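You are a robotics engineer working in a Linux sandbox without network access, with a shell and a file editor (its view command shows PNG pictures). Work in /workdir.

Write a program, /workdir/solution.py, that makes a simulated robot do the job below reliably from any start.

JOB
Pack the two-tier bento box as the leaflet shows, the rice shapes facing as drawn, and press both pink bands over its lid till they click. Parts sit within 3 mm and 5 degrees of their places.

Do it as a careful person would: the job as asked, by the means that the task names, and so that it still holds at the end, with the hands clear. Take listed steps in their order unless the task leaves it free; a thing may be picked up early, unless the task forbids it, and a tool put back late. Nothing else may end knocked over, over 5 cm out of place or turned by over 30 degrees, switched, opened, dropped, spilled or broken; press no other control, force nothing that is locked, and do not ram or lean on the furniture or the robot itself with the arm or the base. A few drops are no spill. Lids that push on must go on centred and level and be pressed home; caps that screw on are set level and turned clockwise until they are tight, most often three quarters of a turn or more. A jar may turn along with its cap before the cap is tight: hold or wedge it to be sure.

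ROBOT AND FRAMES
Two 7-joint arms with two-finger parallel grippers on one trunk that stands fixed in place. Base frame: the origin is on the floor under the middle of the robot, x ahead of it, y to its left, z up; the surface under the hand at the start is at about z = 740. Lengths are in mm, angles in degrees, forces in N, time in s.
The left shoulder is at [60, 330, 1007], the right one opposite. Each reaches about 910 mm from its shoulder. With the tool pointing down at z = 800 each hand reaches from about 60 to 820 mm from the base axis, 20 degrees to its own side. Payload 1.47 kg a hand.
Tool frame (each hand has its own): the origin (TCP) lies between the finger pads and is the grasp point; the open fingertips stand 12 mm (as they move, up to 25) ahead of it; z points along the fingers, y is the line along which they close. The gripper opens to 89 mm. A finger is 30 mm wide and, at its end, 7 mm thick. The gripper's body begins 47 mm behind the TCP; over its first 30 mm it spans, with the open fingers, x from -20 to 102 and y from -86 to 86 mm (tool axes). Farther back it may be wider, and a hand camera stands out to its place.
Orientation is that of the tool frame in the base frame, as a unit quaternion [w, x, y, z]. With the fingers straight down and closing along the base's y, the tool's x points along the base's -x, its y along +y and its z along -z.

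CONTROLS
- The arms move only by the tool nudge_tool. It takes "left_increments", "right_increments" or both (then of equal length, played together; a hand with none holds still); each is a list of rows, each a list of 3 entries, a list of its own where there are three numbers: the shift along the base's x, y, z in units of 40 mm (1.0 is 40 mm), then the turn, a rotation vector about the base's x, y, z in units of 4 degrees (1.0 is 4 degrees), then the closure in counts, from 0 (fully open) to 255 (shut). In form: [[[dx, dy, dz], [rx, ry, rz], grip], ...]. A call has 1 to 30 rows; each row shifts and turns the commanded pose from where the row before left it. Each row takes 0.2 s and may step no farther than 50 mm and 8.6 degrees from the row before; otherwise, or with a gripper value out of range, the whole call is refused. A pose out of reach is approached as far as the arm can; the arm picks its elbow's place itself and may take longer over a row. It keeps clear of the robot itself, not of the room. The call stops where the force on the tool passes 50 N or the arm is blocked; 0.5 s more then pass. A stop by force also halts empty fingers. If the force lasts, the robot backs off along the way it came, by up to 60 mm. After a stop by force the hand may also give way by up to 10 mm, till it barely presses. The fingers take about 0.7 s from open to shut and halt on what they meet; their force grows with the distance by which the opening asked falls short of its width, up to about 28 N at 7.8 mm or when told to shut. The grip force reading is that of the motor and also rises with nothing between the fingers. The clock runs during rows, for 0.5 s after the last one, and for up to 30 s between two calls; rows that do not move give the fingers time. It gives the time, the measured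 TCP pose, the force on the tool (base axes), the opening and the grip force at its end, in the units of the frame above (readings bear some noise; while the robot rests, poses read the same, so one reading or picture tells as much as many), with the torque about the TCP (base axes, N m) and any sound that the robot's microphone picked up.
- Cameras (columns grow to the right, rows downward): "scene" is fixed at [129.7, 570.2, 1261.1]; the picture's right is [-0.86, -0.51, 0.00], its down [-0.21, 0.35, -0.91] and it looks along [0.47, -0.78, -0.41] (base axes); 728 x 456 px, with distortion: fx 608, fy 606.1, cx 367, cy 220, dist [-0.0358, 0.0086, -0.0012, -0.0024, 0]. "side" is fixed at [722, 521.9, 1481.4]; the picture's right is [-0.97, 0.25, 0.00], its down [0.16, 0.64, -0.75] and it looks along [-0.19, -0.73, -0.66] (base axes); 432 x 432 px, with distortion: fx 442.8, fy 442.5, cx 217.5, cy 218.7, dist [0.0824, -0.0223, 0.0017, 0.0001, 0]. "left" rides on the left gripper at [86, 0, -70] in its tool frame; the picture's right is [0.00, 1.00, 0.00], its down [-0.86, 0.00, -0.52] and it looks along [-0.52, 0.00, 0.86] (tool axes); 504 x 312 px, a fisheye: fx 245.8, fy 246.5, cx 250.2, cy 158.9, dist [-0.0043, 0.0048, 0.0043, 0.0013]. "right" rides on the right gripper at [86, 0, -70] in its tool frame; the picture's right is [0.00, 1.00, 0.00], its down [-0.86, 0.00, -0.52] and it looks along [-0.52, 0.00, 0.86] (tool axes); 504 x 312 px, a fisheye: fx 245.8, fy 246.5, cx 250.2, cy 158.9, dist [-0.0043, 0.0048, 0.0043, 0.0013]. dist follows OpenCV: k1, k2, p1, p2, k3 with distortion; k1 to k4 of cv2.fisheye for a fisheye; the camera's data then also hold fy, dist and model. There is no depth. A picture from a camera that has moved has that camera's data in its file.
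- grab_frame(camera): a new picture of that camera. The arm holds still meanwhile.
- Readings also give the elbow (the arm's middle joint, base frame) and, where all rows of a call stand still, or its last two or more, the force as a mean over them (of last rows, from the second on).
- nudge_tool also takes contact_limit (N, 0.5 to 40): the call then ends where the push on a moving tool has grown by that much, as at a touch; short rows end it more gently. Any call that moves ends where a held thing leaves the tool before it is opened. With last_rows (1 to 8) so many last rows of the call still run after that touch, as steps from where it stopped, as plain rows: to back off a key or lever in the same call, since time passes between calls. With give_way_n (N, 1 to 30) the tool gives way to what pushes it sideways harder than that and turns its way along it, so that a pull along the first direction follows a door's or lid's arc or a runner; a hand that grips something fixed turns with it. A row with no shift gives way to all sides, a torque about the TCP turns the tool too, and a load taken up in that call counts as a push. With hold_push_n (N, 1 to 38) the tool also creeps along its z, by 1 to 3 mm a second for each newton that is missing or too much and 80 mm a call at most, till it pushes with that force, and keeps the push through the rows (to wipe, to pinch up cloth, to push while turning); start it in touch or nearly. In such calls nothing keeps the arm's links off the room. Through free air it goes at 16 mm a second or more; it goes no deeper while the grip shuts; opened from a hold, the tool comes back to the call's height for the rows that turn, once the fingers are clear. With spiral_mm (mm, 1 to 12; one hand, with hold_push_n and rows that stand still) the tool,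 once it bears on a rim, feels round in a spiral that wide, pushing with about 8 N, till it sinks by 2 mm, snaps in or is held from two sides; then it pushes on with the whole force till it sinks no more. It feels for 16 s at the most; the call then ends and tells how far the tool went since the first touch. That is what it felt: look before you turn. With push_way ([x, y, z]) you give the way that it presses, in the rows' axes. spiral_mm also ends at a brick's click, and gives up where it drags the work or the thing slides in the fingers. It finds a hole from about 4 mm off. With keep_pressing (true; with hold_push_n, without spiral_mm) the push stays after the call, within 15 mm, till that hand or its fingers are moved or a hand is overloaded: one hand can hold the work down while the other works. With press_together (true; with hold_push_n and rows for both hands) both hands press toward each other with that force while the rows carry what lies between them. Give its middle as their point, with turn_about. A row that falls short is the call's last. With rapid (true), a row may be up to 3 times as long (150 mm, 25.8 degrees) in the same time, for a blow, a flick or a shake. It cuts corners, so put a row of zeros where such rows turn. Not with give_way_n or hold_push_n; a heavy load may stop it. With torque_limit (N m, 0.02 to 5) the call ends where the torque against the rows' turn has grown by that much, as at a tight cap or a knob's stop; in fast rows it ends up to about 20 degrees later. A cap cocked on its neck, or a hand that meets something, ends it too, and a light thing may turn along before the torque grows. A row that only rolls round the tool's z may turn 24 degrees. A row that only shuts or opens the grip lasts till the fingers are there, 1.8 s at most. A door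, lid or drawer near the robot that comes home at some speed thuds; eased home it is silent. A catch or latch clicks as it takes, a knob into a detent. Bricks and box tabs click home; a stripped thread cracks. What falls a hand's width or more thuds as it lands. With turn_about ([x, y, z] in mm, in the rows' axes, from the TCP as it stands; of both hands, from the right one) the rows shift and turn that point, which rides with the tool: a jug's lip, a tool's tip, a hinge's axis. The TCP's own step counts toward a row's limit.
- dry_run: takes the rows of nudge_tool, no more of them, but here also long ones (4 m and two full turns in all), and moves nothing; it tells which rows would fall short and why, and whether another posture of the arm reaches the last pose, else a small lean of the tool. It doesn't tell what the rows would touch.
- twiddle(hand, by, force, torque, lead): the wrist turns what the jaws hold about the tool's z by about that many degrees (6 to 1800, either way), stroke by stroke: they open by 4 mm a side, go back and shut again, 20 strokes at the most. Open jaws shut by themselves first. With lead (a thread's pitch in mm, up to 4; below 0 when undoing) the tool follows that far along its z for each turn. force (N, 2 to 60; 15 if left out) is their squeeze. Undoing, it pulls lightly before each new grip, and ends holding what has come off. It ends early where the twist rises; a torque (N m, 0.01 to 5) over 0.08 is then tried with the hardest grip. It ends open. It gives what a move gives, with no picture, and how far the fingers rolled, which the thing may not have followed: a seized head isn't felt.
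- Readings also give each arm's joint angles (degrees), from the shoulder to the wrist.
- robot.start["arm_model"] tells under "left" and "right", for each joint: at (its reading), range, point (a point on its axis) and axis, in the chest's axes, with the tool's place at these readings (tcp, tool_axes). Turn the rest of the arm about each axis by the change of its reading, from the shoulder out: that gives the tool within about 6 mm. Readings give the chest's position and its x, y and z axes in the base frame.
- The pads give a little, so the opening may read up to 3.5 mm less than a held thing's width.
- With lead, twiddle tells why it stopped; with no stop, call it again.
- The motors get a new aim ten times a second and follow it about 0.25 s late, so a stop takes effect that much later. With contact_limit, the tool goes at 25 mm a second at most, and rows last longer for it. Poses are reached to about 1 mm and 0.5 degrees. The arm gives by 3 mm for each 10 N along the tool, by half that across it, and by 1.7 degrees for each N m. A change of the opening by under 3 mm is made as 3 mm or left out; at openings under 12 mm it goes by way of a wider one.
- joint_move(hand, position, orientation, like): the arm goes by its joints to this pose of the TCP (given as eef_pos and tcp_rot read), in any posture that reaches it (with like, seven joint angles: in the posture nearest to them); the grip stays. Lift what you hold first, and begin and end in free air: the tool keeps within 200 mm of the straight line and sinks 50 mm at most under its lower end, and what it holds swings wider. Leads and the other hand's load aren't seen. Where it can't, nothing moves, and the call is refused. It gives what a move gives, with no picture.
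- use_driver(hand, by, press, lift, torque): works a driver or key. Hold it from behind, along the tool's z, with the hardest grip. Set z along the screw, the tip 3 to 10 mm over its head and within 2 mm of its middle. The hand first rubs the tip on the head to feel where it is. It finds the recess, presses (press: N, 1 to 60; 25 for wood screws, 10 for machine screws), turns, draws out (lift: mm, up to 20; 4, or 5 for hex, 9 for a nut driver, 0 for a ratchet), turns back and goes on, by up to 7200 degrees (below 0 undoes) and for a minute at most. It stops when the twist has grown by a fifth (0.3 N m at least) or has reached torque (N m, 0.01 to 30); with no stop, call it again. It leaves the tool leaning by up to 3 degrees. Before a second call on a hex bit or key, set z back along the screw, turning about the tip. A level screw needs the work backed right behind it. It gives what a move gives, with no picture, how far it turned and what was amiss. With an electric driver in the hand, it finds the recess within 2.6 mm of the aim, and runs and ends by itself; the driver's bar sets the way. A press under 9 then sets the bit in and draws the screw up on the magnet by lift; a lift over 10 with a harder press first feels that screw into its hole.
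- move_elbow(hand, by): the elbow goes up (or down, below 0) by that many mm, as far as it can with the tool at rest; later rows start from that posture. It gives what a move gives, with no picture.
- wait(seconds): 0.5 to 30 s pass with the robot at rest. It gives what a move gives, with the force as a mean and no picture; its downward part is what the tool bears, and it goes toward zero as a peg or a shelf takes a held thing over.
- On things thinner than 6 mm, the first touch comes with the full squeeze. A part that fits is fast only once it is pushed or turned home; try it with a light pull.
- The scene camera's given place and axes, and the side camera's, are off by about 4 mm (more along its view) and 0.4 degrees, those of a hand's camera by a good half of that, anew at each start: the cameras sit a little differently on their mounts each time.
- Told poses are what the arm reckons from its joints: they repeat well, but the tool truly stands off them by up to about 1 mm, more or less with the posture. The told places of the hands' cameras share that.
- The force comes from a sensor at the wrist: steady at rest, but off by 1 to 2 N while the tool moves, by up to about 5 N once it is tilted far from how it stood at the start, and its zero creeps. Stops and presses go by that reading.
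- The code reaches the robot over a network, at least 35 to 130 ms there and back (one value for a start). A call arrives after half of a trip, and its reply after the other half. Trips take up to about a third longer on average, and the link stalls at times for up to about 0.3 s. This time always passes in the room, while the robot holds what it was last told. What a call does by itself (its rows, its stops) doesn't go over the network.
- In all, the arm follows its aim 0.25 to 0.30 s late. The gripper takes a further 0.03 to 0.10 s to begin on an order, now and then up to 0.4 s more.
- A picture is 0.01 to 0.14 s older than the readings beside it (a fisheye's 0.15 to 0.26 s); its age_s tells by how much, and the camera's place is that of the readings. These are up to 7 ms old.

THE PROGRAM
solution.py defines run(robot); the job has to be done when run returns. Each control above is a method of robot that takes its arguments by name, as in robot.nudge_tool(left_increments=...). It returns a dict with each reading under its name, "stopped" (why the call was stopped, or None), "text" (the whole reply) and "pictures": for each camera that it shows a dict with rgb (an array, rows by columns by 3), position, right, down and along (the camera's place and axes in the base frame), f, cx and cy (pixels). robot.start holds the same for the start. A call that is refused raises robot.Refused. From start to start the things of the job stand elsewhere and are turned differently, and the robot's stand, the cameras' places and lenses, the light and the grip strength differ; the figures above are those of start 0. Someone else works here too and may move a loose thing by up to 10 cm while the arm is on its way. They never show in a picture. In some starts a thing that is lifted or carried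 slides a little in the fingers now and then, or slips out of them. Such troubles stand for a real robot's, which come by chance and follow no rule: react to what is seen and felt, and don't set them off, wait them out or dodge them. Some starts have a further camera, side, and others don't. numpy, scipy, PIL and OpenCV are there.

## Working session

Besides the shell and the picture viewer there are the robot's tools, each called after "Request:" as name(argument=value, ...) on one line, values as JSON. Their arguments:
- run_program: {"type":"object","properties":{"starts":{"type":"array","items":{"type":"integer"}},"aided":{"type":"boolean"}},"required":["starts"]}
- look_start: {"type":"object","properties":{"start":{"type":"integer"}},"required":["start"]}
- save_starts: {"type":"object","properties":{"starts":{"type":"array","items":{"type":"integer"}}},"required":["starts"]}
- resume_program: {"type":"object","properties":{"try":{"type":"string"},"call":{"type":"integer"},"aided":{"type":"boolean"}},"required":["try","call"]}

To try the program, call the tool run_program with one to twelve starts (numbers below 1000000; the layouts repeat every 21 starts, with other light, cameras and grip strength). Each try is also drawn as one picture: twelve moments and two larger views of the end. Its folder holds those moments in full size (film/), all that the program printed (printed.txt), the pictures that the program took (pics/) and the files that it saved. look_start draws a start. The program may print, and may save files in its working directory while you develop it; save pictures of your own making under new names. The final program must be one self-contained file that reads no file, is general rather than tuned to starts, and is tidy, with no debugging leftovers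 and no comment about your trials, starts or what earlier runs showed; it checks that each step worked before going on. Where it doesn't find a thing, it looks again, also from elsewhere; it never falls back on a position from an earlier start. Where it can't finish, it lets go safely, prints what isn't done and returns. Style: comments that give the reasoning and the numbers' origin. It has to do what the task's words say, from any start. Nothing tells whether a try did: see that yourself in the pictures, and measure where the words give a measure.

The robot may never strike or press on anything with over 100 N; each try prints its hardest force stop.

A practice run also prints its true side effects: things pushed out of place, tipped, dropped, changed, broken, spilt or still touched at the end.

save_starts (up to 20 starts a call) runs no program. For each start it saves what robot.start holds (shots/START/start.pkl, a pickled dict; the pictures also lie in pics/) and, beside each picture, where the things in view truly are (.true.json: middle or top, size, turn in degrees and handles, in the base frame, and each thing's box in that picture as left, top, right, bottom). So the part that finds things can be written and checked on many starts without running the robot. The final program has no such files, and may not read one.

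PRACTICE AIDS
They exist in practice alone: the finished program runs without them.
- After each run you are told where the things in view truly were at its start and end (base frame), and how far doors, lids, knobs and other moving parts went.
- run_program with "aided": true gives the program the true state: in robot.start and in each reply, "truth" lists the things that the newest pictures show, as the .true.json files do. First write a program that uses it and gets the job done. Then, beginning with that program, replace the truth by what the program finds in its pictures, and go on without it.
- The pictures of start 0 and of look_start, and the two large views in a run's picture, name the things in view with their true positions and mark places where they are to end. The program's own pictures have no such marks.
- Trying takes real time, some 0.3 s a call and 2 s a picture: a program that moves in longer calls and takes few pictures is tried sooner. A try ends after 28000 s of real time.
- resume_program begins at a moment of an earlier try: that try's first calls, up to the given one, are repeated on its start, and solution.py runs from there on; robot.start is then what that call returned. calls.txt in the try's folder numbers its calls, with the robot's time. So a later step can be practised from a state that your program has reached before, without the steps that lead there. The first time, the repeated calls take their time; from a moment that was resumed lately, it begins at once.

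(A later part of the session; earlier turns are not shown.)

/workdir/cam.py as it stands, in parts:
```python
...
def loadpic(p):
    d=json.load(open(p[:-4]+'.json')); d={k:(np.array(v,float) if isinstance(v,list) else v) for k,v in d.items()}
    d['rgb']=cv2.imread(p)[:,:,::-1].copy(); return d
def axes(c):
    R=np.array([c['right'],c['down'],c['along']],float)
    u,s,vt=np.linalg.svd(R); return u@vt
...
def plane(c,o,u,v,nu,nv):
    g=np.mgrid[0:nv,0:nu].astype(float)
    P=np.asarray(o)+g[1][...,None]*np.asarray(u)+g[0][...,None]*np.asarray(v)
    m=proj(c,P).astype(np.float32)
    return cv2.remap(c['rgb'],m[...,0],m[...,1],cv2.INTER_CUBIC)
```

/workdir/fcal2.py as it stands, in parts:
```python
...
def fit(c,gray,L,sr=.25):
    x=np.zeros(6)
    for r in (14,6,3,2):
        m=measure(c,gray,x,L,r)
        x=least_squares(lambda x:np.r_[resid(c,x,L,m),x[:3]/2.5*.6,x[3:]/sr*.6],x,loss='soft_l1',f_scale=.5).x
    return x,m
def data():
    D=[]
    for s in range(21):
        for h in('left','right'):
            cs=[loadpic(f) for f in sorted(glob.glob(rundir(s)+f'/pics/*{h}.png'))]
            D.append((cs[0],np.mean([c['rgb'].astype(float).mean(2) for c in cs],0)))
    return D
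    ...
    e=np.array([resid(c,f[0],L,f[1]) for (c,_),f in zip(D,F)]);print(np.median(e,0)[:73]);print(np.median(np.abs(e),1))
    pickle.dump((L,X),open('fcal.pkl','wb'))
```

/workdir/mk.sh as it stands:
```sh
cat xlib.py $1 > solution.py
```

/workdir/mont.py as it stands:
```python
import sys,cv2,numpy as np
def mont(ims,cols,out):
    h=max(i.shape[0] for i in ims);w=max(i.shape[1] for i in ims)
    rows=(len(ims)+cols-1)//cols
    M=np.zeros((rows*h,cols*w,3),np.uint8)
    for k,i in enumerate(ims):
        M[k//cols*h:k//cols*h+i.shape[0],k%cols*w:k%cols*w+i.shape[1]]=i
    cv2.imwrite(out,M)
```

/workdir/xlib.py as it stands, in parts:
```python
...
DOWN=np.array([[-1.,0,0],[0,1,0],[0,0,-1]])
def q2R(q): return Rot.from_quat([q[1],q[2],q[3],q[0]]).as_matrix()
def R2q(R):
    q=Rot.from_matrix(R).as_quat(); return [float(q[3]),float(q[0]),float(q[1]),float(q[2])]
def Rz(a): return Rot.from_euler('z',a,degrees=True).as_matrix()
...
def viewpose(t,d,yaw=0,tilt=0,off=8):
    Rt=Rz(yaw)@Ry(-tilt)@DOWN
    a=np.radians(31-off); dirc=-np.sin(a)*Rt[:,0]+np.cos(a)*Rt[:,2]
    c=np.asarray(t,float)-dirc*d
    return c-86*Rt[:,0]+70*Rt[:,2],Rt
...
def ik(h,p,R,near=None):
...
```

View /workdir/v/a.png

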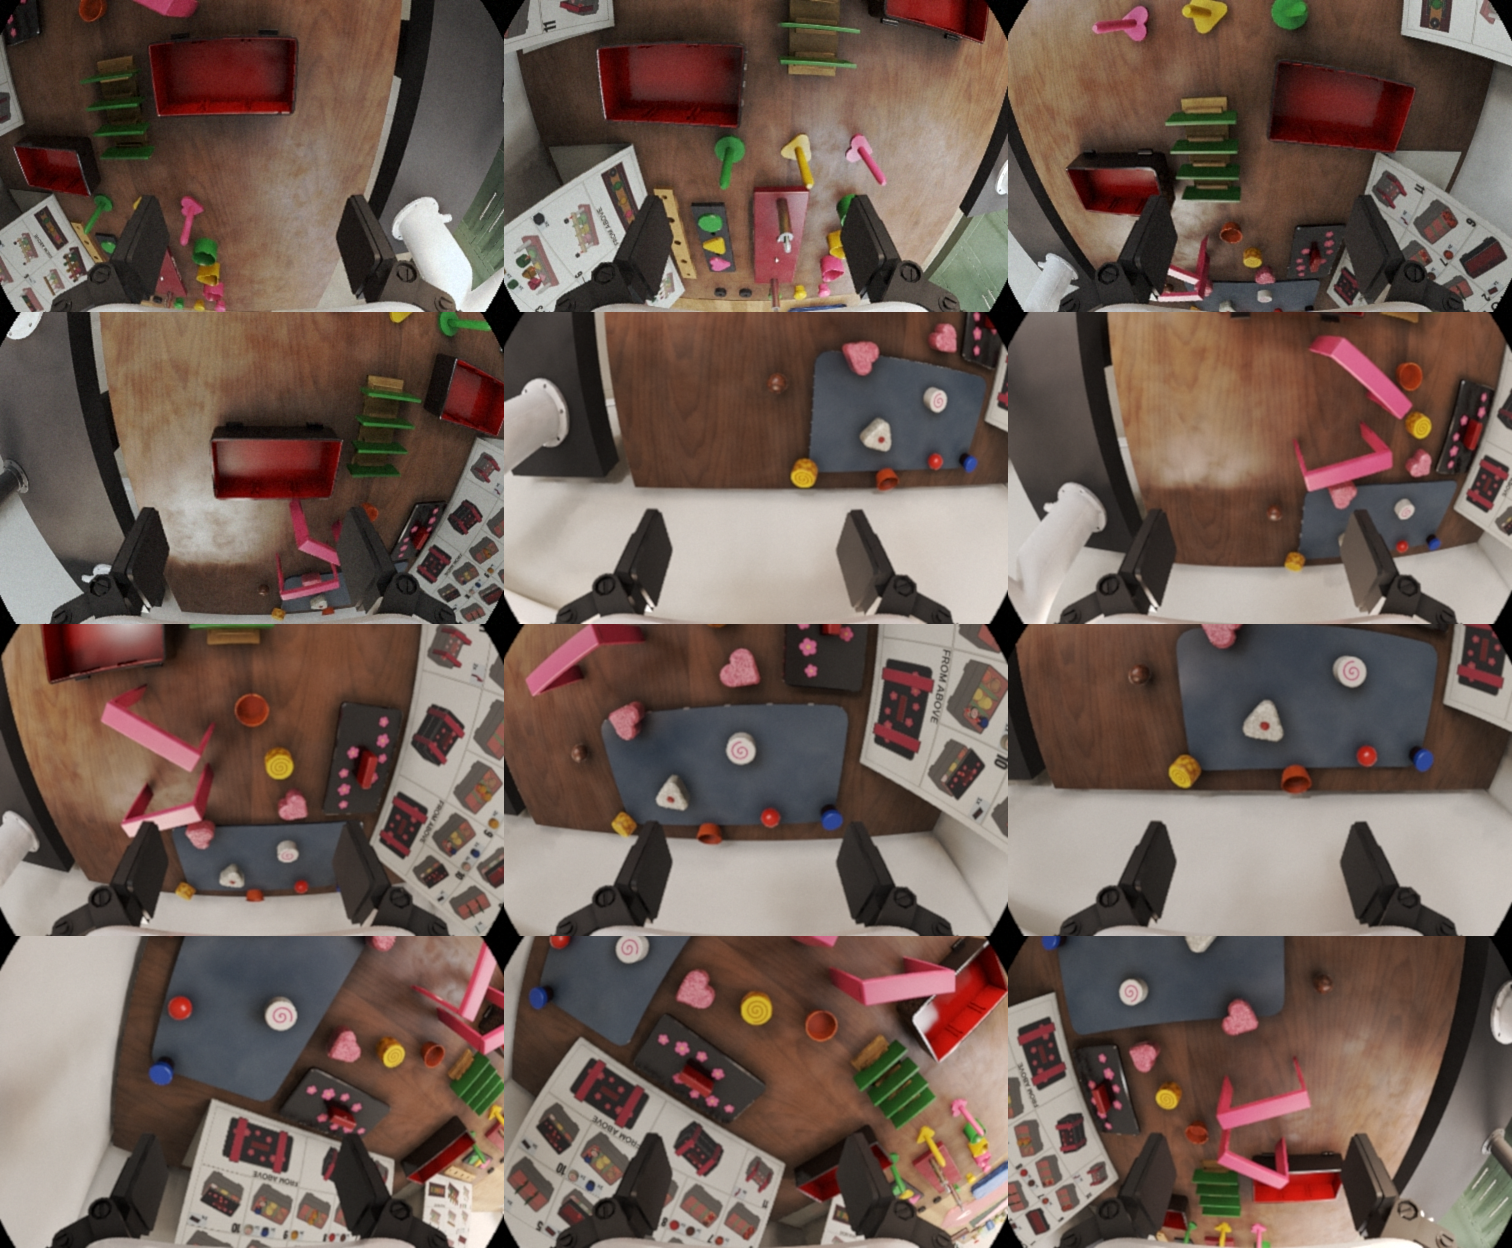

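```bash
cd /workdir; cat >> xlib.py <<'E'
class H:
    def __init__(s,S,h): s.S=S;s.h=h;s.g=0;s.rb=S['robot'];s.p=s.mp;s.R=s.mR
    mp=property(lambda s:np.array(s.S['r'][s.h+'_eef_pos'],float))
    mR=property(lambda s:q2R(s.S['r'][s.h+'_tcp_rot']))
    F=property(lambda s:np.array(s.S['r'][s.h+'_wrist_force'],float))
    w=property(lambda s:s.S['r'][s.h+'_grip_width'])
    def say(s,t=''):
        r=s.S['r'];print(t,s.h[0],f"t={r['time_s']} p={s.mp.tolist()} F={s.F.tolist()} T={r[s.h+'_wrist_torque']} w={s.w} gf={r[s.h+'_grasp_force']}",r['stopped'] or '',[l for l in r['text'].split('\n') if 'sound' in l.lower() or 'click' in l.lower() or 'thud' in l.lower()] or '')
    def jump(s,p,R):
        q=ik(s.h,np.array(p,float),R)
        if q is None: print('no ik',p);return False
        try: s.S['r']=s.rb.joint_move(hand=s.h,position=[float(v) for v in p],orientation=R2q(R),like=[float(v) for v in q])
        except s.rb.Refused as e: print('refused',p,e);return False
        s.p=np.array(p,float);s.R=R;return True
    def go(s,p,R=None,step=40,still=0,**kw):
        R=s.R if R is None else R
        d=np.asarray(p,float)-s.p; rv=Rot.from_matrix(R@s.R.T).as_rotvec(degrees=True)
        n=int(max(1,np.ceil(np.linalg.norm(d)/step),np.ceil(np.linalg.norm(rv)/8)))
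        rows=[[list(map(float,d/n/40)),list(map(float,rv/n/4)),int(s.g)] for _ in range(n)]+[[[0,0,0],[0,0,0],int(s.g)]]*still
        p0=s.p;s.p=np.array(p,float);s.R=R
        for i in range(0,len(rows),30):
            s.S['r']=r=s.rb.nudge_tool(**{s.h+'_increments':rows[i:i+30]},**kw)
            if r['stopped']:
                u=d/max(np.linalg.norm(d),1e-9);s.p=p0+u*((s.mp-p0)@u);break
        return r['stopped']
    def by(s,d,**kw): return s.go(s.p+d,**kw)
    def grip(s,g,n=1):
        s.g=g;s.S['r']=s.rb.nudge_tool(**{s.h+'_increments':[[[0,0,0],[0,0,0],int(g)]]*n})
    def width(s,w,n=1): s.grip(int(round(np.interp(-w,[-88.8,-72,-54,-43.9,-36.7,-30,-18.7,-7.9,0],[0,50,100,130,150,170,200,230,252]))),n)
    def wait(s,t=.5): s.S['r']=s.rb.wait(seconds=t)
    def look(s,cam=None):
        s.wait();r=s.rb.grab_frame(camera=cam or s.h);s.S['truth']=r.get('truth');return r['pictures'][cam or s.h]
def hands(robot):
    S={'robot':robot,'r':robot.start,'truth':robot.start.get('truth')}
    return S,H(S,'left'),H(S,'right')
def tru(S,name): return sorted([t for t in S['truth'] if name in t['name']],key=lambda t:t['centre'][1])
def show(S,name): print('  ',[(t['centre'],t['yaw'],t['tilt'],t['foot_top_z']) for t in tru(S,name)])
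E
cat > e7.py <<'E'
def run(robot):
    S,l,r=hands(robot)
    r.go([400,-300,1040]);r.jump([320,-300,1000],Rz(270)@DOWN)
    def V(A,t,d,yaw,tilt,off=8):
        p,R=viewpose(t,d,yaw,tilt,off)
        if A.jump([p[0],p[1],max(p[2],930)],R):
            A.go(p);A.look();A.go([p[0],p[1],max(p[2],930)])
    b=np.array([464,36,785.])
    for yaw in (90,180,270,20): V(l,b,150,yaw,0)
    for yaw in (90,270): V(l,b,130,yaw,0,25)
    V(l,b+[0,48,-25],140,270,25,25);V(l,b+[-55,48,-35],130,270,45,28);V(l,b+[-55,48,-35],130,300,45,28)
    V(l,b+[-28,-45,-20],130,270,25,28);V(l,b+[-28,-45,-20],130,300,25,28)
    V(l,b+[-87,0,-20],160,350,45,28)
    l.jump([400,200,1000],Rz(270)@DOWN)
    R=Rz(180)@DOWN
    l.jump([706,171,900],Rz(90)@DOWN);l.width(30)
    l.go([704,171,800]);l.say();l.grip(255);l.say('grip');l.by([0,0,20],step=10);l.wait();l.say('lift');l.look();show(S,'tier')
    l.by([0,0,150]);l.go([430,150,980]);l.look();show(S,'tier');l.say()
    for t,d,yaw,tilt in(([515,100,925],170,90,55),([450,100,925],140,90,60)):
        p,R=viewpose(t,d,yaw,tilt,28);print(p)
        if r.jump(p+[0,-100,0],R): r.go(p);r.look()
    r.by([0,-150,0])
    l.go([704,171,950]);l.go([704,171,803]);l.width(30);l.by([0,0,100])
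E
sh mk.sh e7.py
```

```text
(no output)
```

Request:
run_program(starts=[12], aided=true)

```text
start 12: the program ran to its end; ended at 124 s after 88 calls; force stops 0; side effects: none; picture: runs/012_start12/film.png
truly, at the start (base frame, mm): bento box middle [464.0, 36.0, 762.0], turned -180.0 degrees; upper bento tier middle [789.0, 164.0, 766.0], turned 175.0 degrees; bento lid middle [801.0, -148.0, 760.0], turned -91.0 degrees; green divider middle [620.0, 145.0, 764.0], turned -90.0 degrees; green divider middle [620.0, 105.0, 764.0], turned -90.0 degrees; green divider middle [620.0, 65.0, 764.0], turned -90.0 degrees; green divider middle [620.0, 25.0, 764.0], turned -90.0 degrees; heart onigiri middle [561.0, -265.0, 762.0], turned -113.0 degrees; heart onigiri middle [707.0, -218.0, 753.0], turned 57.0 degrees; triangle onigiri middle [605.0, -377.0, 762.0], turned 109.0 degrees; orange food cup middle [641.0, -74.0, 750.0], turned 65.0 degrees; omelette roll middle [678.0, -147.0, 753.0], turned -118.0 degrees; orange food cup middle [652.0, -454.0, 755.0], turned -92.0 degrees; omelette roll middle [506.0, -441.0, 758.0], turned -163.0 degrees; cherry tomato middle [744.0, -416.0, 761.0], turned -71.0 degrees; meatball middle [460.0, -312.0, 752.0], turned 158.0 degrees
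truly, at the end (base frame, mm): bento box middle [464.0, 36.0, 762.0], turned -180.0 degrees; upper bento tier middle [788.0, 172.0, 766.0], turned 180.0 degrees; bento lid middle [801.0, -148.0, 760.0], turned -91.0 degrees; green divider middle [620.0, 145.0, 764.0], turned -90.0 degrees; green divider middle [620.0, 105.0, 764.0], turned -90.0 degrees; green divider middle [620.0, 65.0, 764.0], turned -90.0 degrees; green divider middle [620.0, 25.0, 764.0], turned -90.0 degrees; heart onigiri middle [561.0, -265.0, 762.0], turned -113.0 degrees; heart onigiri middle [707.0, -218.0, 753.0], turned 57.0 degrees; triangle onigiri middle [605.0, -377.0, 762.0], turned 109.0 degrees; orange food cup middle [641.0, -74.0, 750.0], turned 65.0 degrees; omelette roll middle [678.0, -147.0, 753.0], turned -118.0 degrees; orange food cup middle [652.0, -454.0, 755.0], turned -92.0 degrees; omelette roll middle [506.0, -441.0, 758.0], turned -163.0 degrees; cherry tomato middle [744.0, -416.0, 761.0], turned -71.0 degrees; meatball middle [460.0, -312.0, 752.0], turned 158.0 degrees
 l t=97.2 p=[703.5, 171.0, 799.3] F=[-0.1, -0.3, -0.2] T=[0.05, -0.03, 0.01] w=29.9 gf=0.1  
grip l t=98.2 p=[703.6, 170.9, 800.4] F=[-0.4, 0.1, 0.0] T=[0.02, -0.03, 0.04] w=4.1 gf=26.1  
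lift l t=100.3 p=[703.2, 171.2, 820.0] F=[-0.2, -0.1, -1.3] T=[0.0, 0.07, 0.0] w=4.1 gf=26.5  
   [([788.0, 172.0, 784.0], 180.0, 1, [758.0, 811.0])]
   [([515.0, 151.0, 945.0], 180.0, 1, [918.0, 971.0])]
 l t=106.2 p=[430.3, 150.1, 980.1] F=[-0.6, -0.1, -1.2] T=[0.0, 0.0, 0.01] w=4.1 gf=25.9  
[ 515.           62.50004028 1045.38300018]
[ 450.           78.88086488 1028.03685469]
```

```bash
cd /workdir; cat > mm.py <<'E'
import sys,glob,cv2
from mont import mont
# mm.py rundir from to cols scale
d=glob.glob(f'runs/{sys.argv[1]}*')[0];fs=[f for f in sorted(glob.glob(d+'/pics/*.png')) if '/000_' not in f]
a,b,c=[int(v) for v in sys.argv[2:5]];k=float(sys.argv[5]) if len(sys.argv)>5 else 1
ims=[]
for f in fs[a:b]:
    i=cv2.resize(cv2.imread(f),None,fx=k,fy=k,interpolation=cv2.INTER_CUBIC if k>=1 else cv2.INTER_AREA);cv2.putText(i,f.split('/')[-1][:5],(2,14),0,.5,(0,255,255),1);ims.append(i)
print(len(fs));mont(ims,c,'v/a.png')
E
python mm.py 012 0 16 3 1.2
```

```text
16
```

View /workdir/v/a.png

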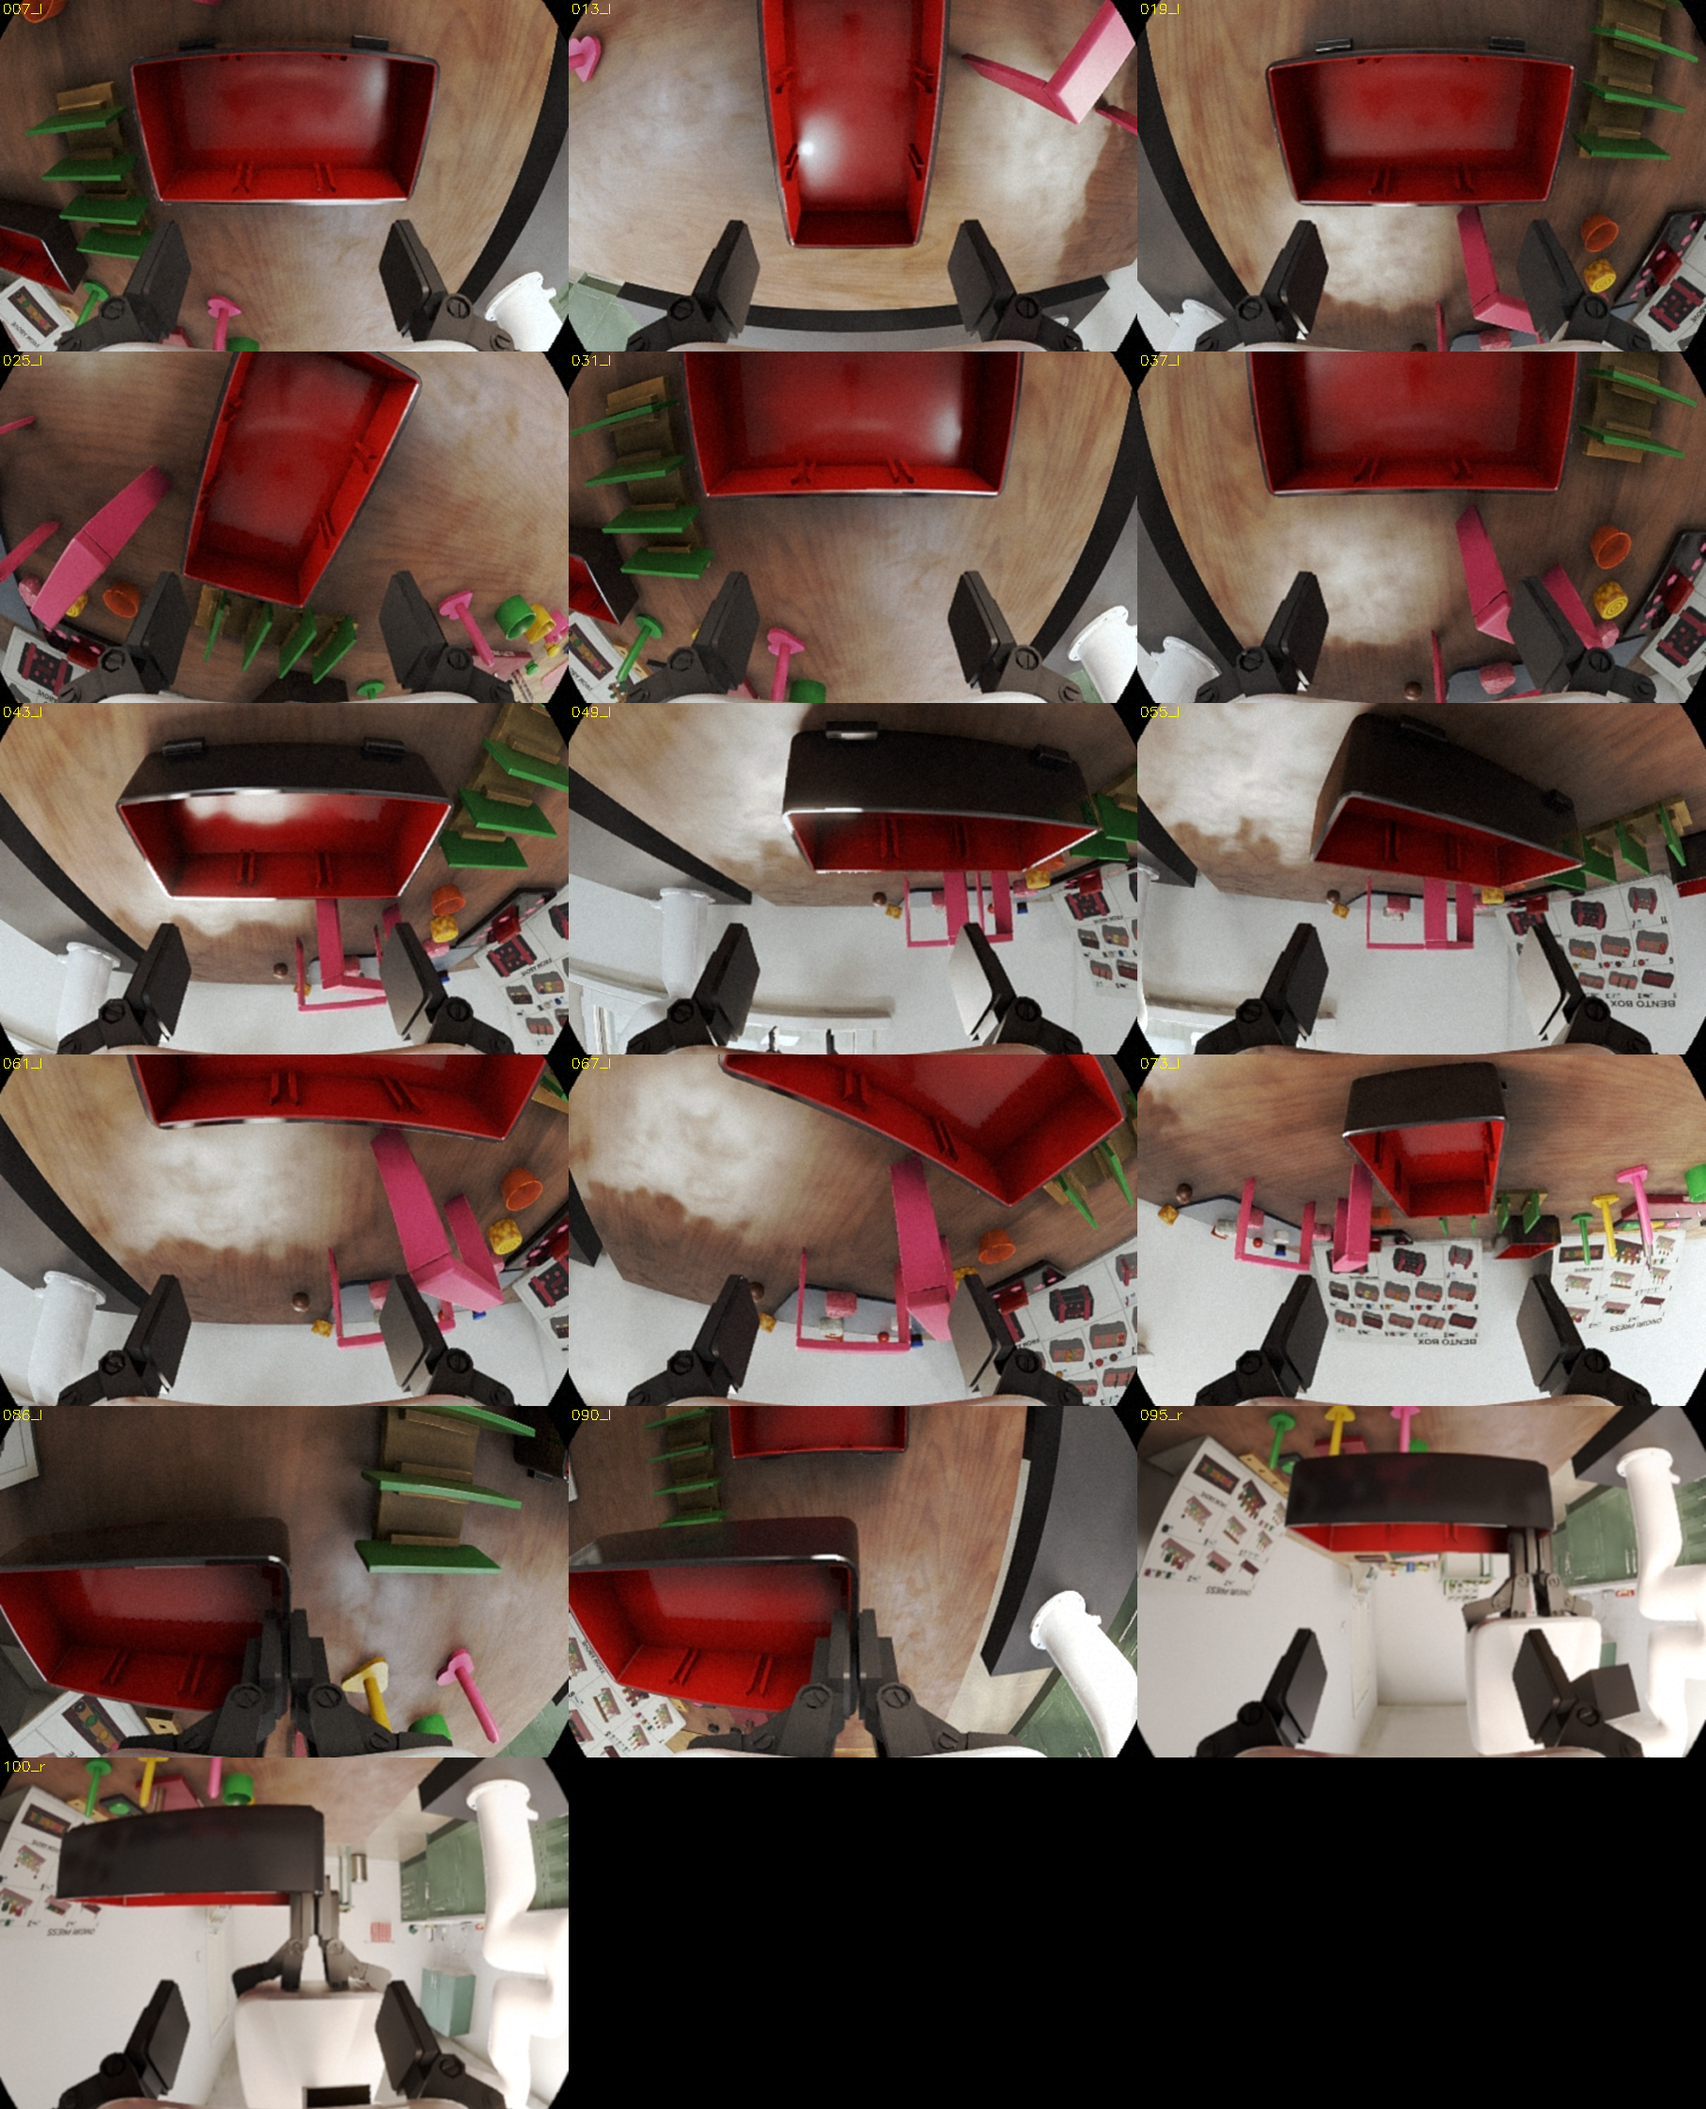

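```bash
cd /workdir; cat > t.py <<'E'
import pickle,numpy as np
from xlib import q2R
np.set_printoptions(precision=2,suppress=True,linewidth=200)
for s in range(0,8):
  d=pickle.load(open(f'shots/{s}/start.pkl','rb'));o=[]
  for h in('left','right'):
    R=q2R(d[h+'_tcp_rot']);c=d['pictures'][h];o+=[(np.array(c['position'])-d[h+'_eef_pos'])@R,np.array(c['along'])@R*100]
  print(*o)
print(d.keys());print(d['pictures']['left'].keys())
E
python t.py
cat > dv.py <<'E'
from fcal2 import *
from mont import mont
L,_=pickle.load(open('fcal.pkl','rb'))
def calib(cs): return fit(cs[0],np.mean([c['rgb'].astype(float).mean(2) for c in cs],0),L)[0]
def fix(c,x):
    d=dict(c);R=axes(c);d['position']=c['position']+x[:3]@R
    d['right'],d['down'],d['along']=Rot.from_rotvec(np.radians(x[3:6])).as_matrix()@R;return d
def loadrun(n,h,cal=None):
    d=glob.glob(f'runs/{n}*')[0];fs=sorted(glob.glob(d+f'/pics/*{h}.png'));cs=[loadpic(f) for f in fs]
    x=calib([cs[i] for i in cal] if cal else cs);return [fix(c,x) for c in cs],x
def grid(im,x0,y0,k,step=10,sy=-1):
    im=np.ascontiguousarray(im)
    for v in np.arange(np.ceil(x0/step)*step,x0+im.shape[1]/k,step):
        u=int(round((v-x0)*k));im[::4,u:u+1]=(0,255,255);cv2.putText(im,str(int(v)),(u+2,10),0,.35,(255,255,0),1)
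    for v in np.arange(-2000,2000,step):
        u=int(round((v-y0)*k*sy))
        if 0<=u<im.shape[0]: im[u,::4]=(0,255,255);cv2.putText(im,str(int(v)),(2,u-2),0,.35,(255,255,0),1)
    return im
def gam(i,g=.6,top=200): return (255*np.clip(i/top,0,1)**g).astype(np.uint8)
E
cat > t.py <<'E'
from dv import *
C,x=loadrun('012','left',range(13));print(x)
k=5;b=np.array([464,36,785.])
ims=[grid(gam(plane(C[i],b+[-95,58,0],[1/k,0,0],[0,-1/k,0],190*k,116*k)),-95,58,k)[:,:,::-1] for i in(1,3)]
k=5
ims+=[grid(gam(plane(C[i],b+[-95,-44,8],[1/k,0,0],[0,0,-1/k],190*k,58*k)),-95,53,k)[:,:,::-1] for i in(7,10)]
ims+=[grid(gam(plane(C[i],b+[-95,54,8],[1/k,0,0],[0,0,-1/k],190*k,58*k),.6,100),-95,53,k)[:,:,::-1] for i in(7,8)]
cv2.imwrite('v/a.png',np.vstack([np.hstack(ims[i:i+2]) for i in(0,2,4)]))
E
python t.py
```

```text
[ 85.1   0.4 -69.6] [-51.74  -0.02  85.58] [ 86.03  -0.39 -69.88] [-51.86   0.07  85.5 ]
[ 85.3   0.5 -69.5] [-51.66   0.01  85.62] [ 85.66  -0.24 -70.07] [-51.6   -0.05  85.65]
[ 85.2   0.9 -69.2] [-51.73  -0.06  85.59] [ 85.96  -0.2  -69.87] [-51.66  -0.07  85.61]
[ 85.4   0.5 -69. ] [-51.66  -0.16  85.62] [ 86.04  -0.17 -69.93] [-51.73  -0.17  85.59]
[ 85.     0.97 -69.5 ] [-51.83  -0.08  85.51] [ 85.92   0.2  -69.94] [-51.83  -0.1   85.52]
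[ 85.    0.5 -69.2] [-51.71   0.01  85.59] [ 85.7   -0.17 -69.7 ] [-51.78  -0.01  85.55]
[ 84.96   0.68 -69.17] [-51.53  -0.12  85.7 ] [ 86.2   -0.16 -70.1 ] [-51.61   0.08  85.65]
[ 85.5   0.7 -69.5] [-51.72  -0.1   85.59] [ 85.9  -0.4 -69.7] [-51.73  -0.05  85.58]
dict_keys(['stopped', 'text', 'time_s', 'left_eef_pos', 'left_tcp_rot', 'left_wrist_force', 'left_wrist_torque', 'left_grip_width', 'left_grasp_force', 'left_joint angles', 'left_elbow', 'right_eef_pos', 'right_tcp_rot', 'right_wrist_force', 'right_wrist_torque', 'right_grip_width', 'right_grasp_force', 'right_joint angles', 'right_elbow', 'chest position', 'chest axes', 'pictures', 'arm_model'])
dict_keys(['position', 'right', 'down', 'along', 'f', 'cx', 'cy', 'fy', 'dist', 'model', 'age_s', 'rgb'])
[-1.40996894  1.49152617 -1.59193815  0.2024336  -0.13570592 -0.0514009 ]
```

View /workdir/v/a.png

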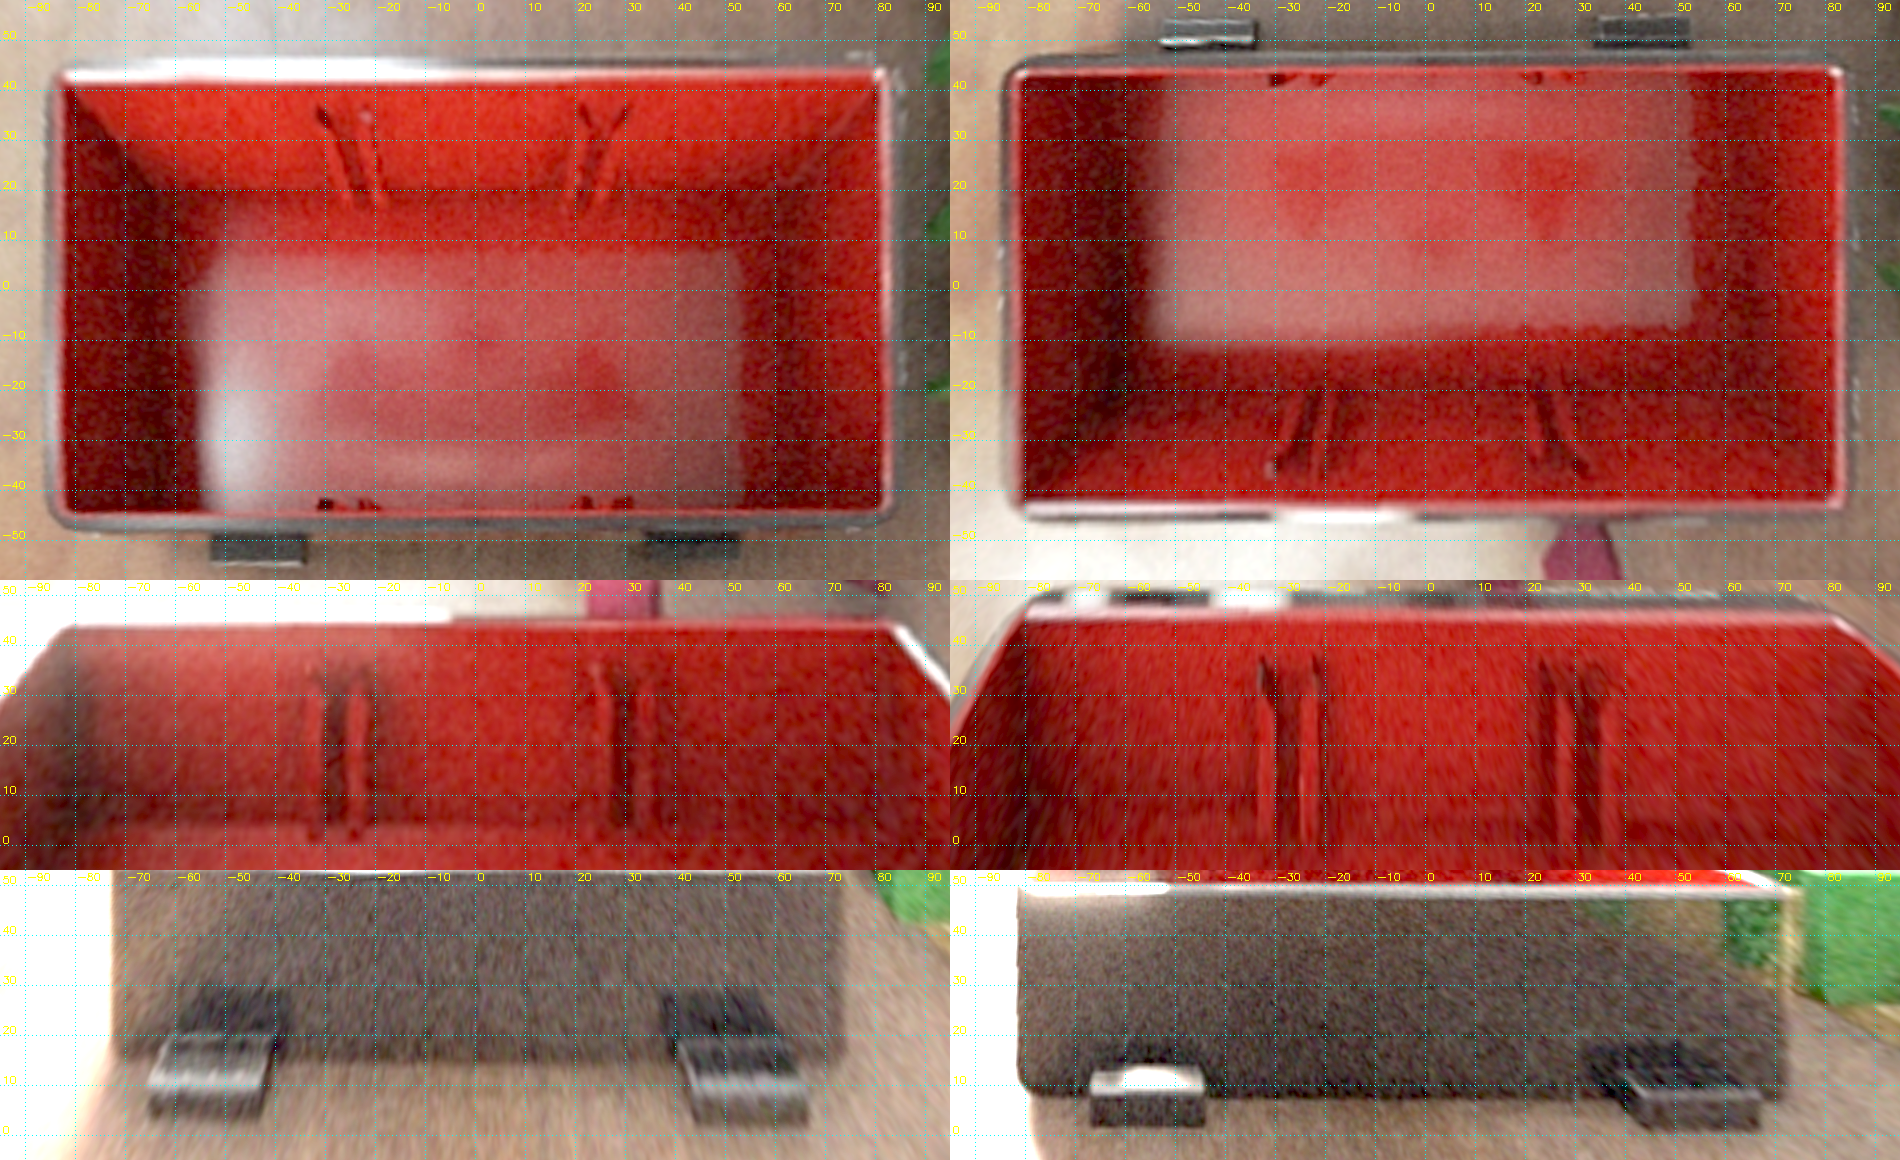

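```bash
cd /workdir
cat > e8.py <<'E'
def off(A):
    c=A.look();print('off',A.h,np.round((np.array(c['position'])-A.mp)@A.mR,1),np.round((np.array(c['position'])-A.p)@A.R,1))
def run(robot):
    S,l,r=hands(robot)
    r.go([400,-300,1040]);r.jump([320,-300,1000],Rz(270)@DOWN)
    for y,x,e in((145,464+28.3,0),(105,464-28.3,1.5)):
        l.jump([620,y,900],Rz(180)@DOWN);l.width(20);off(l)
        l.go([620,y,794]);l.grip(255);l.say('grip');l.by([0,0,25],step=8);l.say('lift');l.by([0,0,60]);off(l);show(S,'divider')
        l.go([x+e,36,880],Rz(90)@DOWN);l.go([x+e,36,835]);off(l)
        l.go([x+e,36,785],step=5,contact_limit=6);l.say('in');l.look();show(S,'divider');show(S,'bento box');l.width(14);l.by([0,0,80]);l.look();show(S,'divider')
    l.jump([320,380,1000],Rz(270)@DOWN)
    for p,yaw,z,x,tgt,w in(([707,-218],57,740,464+57,180,255),([561,-265],-113,749,464-57,180,150),([605,-377],109,749,464,0,150)):
        k=180 if (yaw%360)<90 else 0
        if p[0]==605:k=0
        R=Rz(yaw+k)@DOWN
        r.jump([p[0],p[1],920],R);r.width(56);off(r)
        r.go([p[0],p[1],z+8+23]);r.grip(w);r.say('grip');r.by([0,0,25],step=8);r.say('lift');r.look();show(S,'onigiri');r.go([p[0],p[1],930])
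        r.jump([x,36,930],Rz(tgt+k)@DOWN);r.go([x,36,830]);r.look();r.go([x,36,790],step=10)
        r.go([x,36,770],step=4,contact_limit=3);r.say('in');r.width(48);r.by([0,0,50],step=10);r.by([0,0,60]);r.look();show(S,'onigiri');r.go([x,36,930])
    r.jump([320,-300,1000],Rz(270)@DOWN)
    l.jump([706,171,900],Rz(85)@DOWN);l.width(30)
    l.go([704.3,171.4,800]);l.grip(255);l.by([0,0,20],step=10);l.go([704,171,900]);l.go([464-85,36,900],Rz(90)@DOWN);l.go([464-85,36,855]);l.look();show(S,'tier')
    l.go([464-85,36,830],step=3,contact_limit=5);l.say('tier');l.look();show(S,'tier');show(S,'bento box');l.width(20);l.by([0,0,100]);l.look();show(S,'tier')
E
sh mk.sh e8.py
```

```text
(no output)
```

Request:
run_program(starts=[12], aided=true)

```text
start 12: the program ran to its end; ended at 157 s after 129 calls; force stops 0; side effects: bento heart1 broken; picture: runs/013_start12/film.png
truly, at the start (base frame, mm): bento box middle [464.0, 36.0, 762.0], turned -180.0 degrees; upper bento tier middle [789.0, 164.0, 766.0], turned 175.0 degrees; bento lid middle [801.0, -148.0, 760.0], turned -91.0 degrees; green divider middle [620.0, 145.0, 764.0], turned -90.0 degrees; green divider middle [620.0, 105.0, 764.0], turned -90.0 degrees; green divider middle [620.0, 65.0, 764.0], turned -90.0 degrees; green divider middle [620.0, 25.0, 764.0], turned -90.0 degrees; heart onigiri middle [561.0, -265.0, 762.0], turned -113.0 degrees; heart onigiri middle [707.0, -218.0, 753.0], turned 57.0 degrees; triangle onigiri middle [605.0, -377.0, 762.0], turned 109.0 degrees; orange food cup middle [641.0, -74.0, 750.0], turned 65.0 degrees; omelette roll middle [678.0, -147.0, 753.0], turned -118.0 degrees; orange food cup middle [652.0, -454.0, 755.0], turned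 -92.0 degrees; omelette roll middle [506.0, -441.0, 758.0], turned -163.0 degrees; cherry tomato middle [744.0, -416.0, 761.0], turned -71.0 degrees; meatball middle [460.0, -312.0, 752.0], turned 158.0 degrees
truly, at the end (base frame, mm): bento box middle [464.0, 36.0, 762.0], turned 180.0 degrees; upper bento tier middle [464.0, 36.0, 805.0], turned 180.0 degrees; bento lid middle [801.0, -148.0, 760.0], turned -91.0 degrees; green divider middle [492.0, 36.0, 760.0], turned 180.0 degrees; green divider middle [436.0, 36.0, 760.0], turned 180.0 degrees; green divider middle [620.0, 65.0, 764.0], turned -90.0 degrees; green divider middle [620.0, 25.0, 764.0], turned -90.0 degrees; heart onigiri middle [405.0, 37.0, 757.0], turned -180.0 degrees; heart onigiri middle [520.0, 37.0, 757.0], turned 180.0 degrees; triangle onigiri middle [605.0, -377.0, 762.0], turned 109.0 degrees; orange food cup middle [641.0, -74.0, 750.0], turned 65.0 degrees; omelette roll middle [678.0, -147.0, 753.0], turned -118.0 degrees; orange food cup middle [652.0, -454.0, 755.0], turned -92.0 degrees; omelette roll middle [506.0, -441.0, 758.0], turned -163.0 degrees; cherry tomato middle [744.0, -416.0, 761.0], turned -71.0 degrees; meatball middle [460.0, -312.0, 752.0], turned 158.0 degrees
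7.3  
   [([605.0, -377.0, 762.0], 109.0, 0, [749.0, 775.0]), ([561.0, -265.0, 762.0], -113.0, 0, [749.0, 776.0]), ([707.0, -218.0, 778.0], 57.0, 0, [764.0, 791.0])]
in r t=74.7 p=[521.6, 36.6, 775.5] F=[0.0, 0.2, 0.2] T=[-0.02, -0.01, 0.01] w=34.9 gf=27.8 stopped in row 5 (right hand): the force on the tool changed by as much as was asked; the commanded pose now lies on the row's line, as far along as the tool got 
   [([605.0, -377.0, 762.0], 109.0, 0, [749.0, 775.0]), ([561.0, -265.0, 762.0], -113.0, 0, [749.0, 776.0]), ([521.0, 37.0, 757.0], 180.0, 0, [744.0, 771.0])]
off right [ 85.9  -0.2 -70. ] [ 85.3   0.2 -70.3]
grip r t=87.6 p=[560.6, -264.7, 779.9] F=[0.3, 0.2, 0.4] T=[-0.02, 0.04, 0.0] w=38.8 gf=8.0  
lift r t=89.0 p=[560.7, -264.9, 804.9] F=[0.4, 0.3, -0.6] T=[-0.03, 0.06, 0.01] w=38.8 gf=8.4  
   [([605.0, -377.0, 762.0], 109.0, 0, [749.0, 775.0]), ([561.0, -265.0, 787.0], -113.0, 0, [774.0, 800.0]), ([521.0, 37.0, 757.0], 180.0, 0, [744.0, 771.0])]
in r t=100.1 p=[407.0, 35.9, 774.9] F=[0.4, -0.1, 0.3] T=[0.01, 0.02, 0.0] w=38.8 gf=7.4 stopped in row 5 (right hand): the force on the tool changed by as much as was asked; the commanded pose now lies on the row's line, as far along as the tool got 
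   [([605.0, -377.0, 762.0], 109.0, 0, [749.0, 775.0]), ([407.0, 36.0, 757.0], -180.0, 0, [744.0, 771.0]), ([521.0, 37.0, 757.0], 180.0, 0, [744.0, 771.0])]
off right [ 86.1  -0.4 -70.3] [ 85.5   0.4 -70.3]
grip r t=112.7 p=[608.8, -375.0, 806.1] F=[0.1, 0.1, 0.0] T=[0.0, 0.01, 0.0] w=36.4 gf=0.2  
lift r t=114.1 p=[608.8, -375.1, 831.0] F=[0.1, -0.1, 0.1] T=[0.02, 0.01, 0.0] w=36.4 gf=0.0  
   [([605.0, -377.0, 762.0], 109.0, 0, [749.0, 775.0]), ([407.0, 36.0, 757.0], -180.0, 0, [744.0, 771.0]), ([521.0, 37.0, 757.0], 180.0, 0, [744.0, 771.0])]
in r t=126.7 p=[464.0, 36.0, 769.7] F=[0.1, -0.1, 0.2] T=[0.01, 0.01, 0.0] w=36.4 gf=0.0  
   [([605.0, -377.0, 762.0], 109.0, 0, [749.0, 775.0]), ([407.0, 36.0, 757.0], -180.0, 0, [744.0, 771.0]), ([521.0, 37.0, 757.0], 180.0, 0, [744.0, 771.0])]
   [([464.0, 37.0, 819.0], 180.0, 1, [793.0, 846.0])]
tier l t=151.9 p=[379.3, 35.8, 839.6] F=[-0.1, -0.4, 0.5] T=[0.05, 0.0, 0.01] w=4.1 gf=26.3 stopped in row 8 (left hand): the force on the tool changed by as much as was asked; the commanded pose now lies on the row's line, as far along as the tool got 
   [([464.0, 36.0, 805.0], 180.0, 0, [779.0, 830.0])]
   [([464.0, 36.0, 762.0], 180.0, 0, [740.0, 785.0])]
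   [([464.0, 36.0, 805.0], 180.0, 0, [779.0, 830.0])]
```

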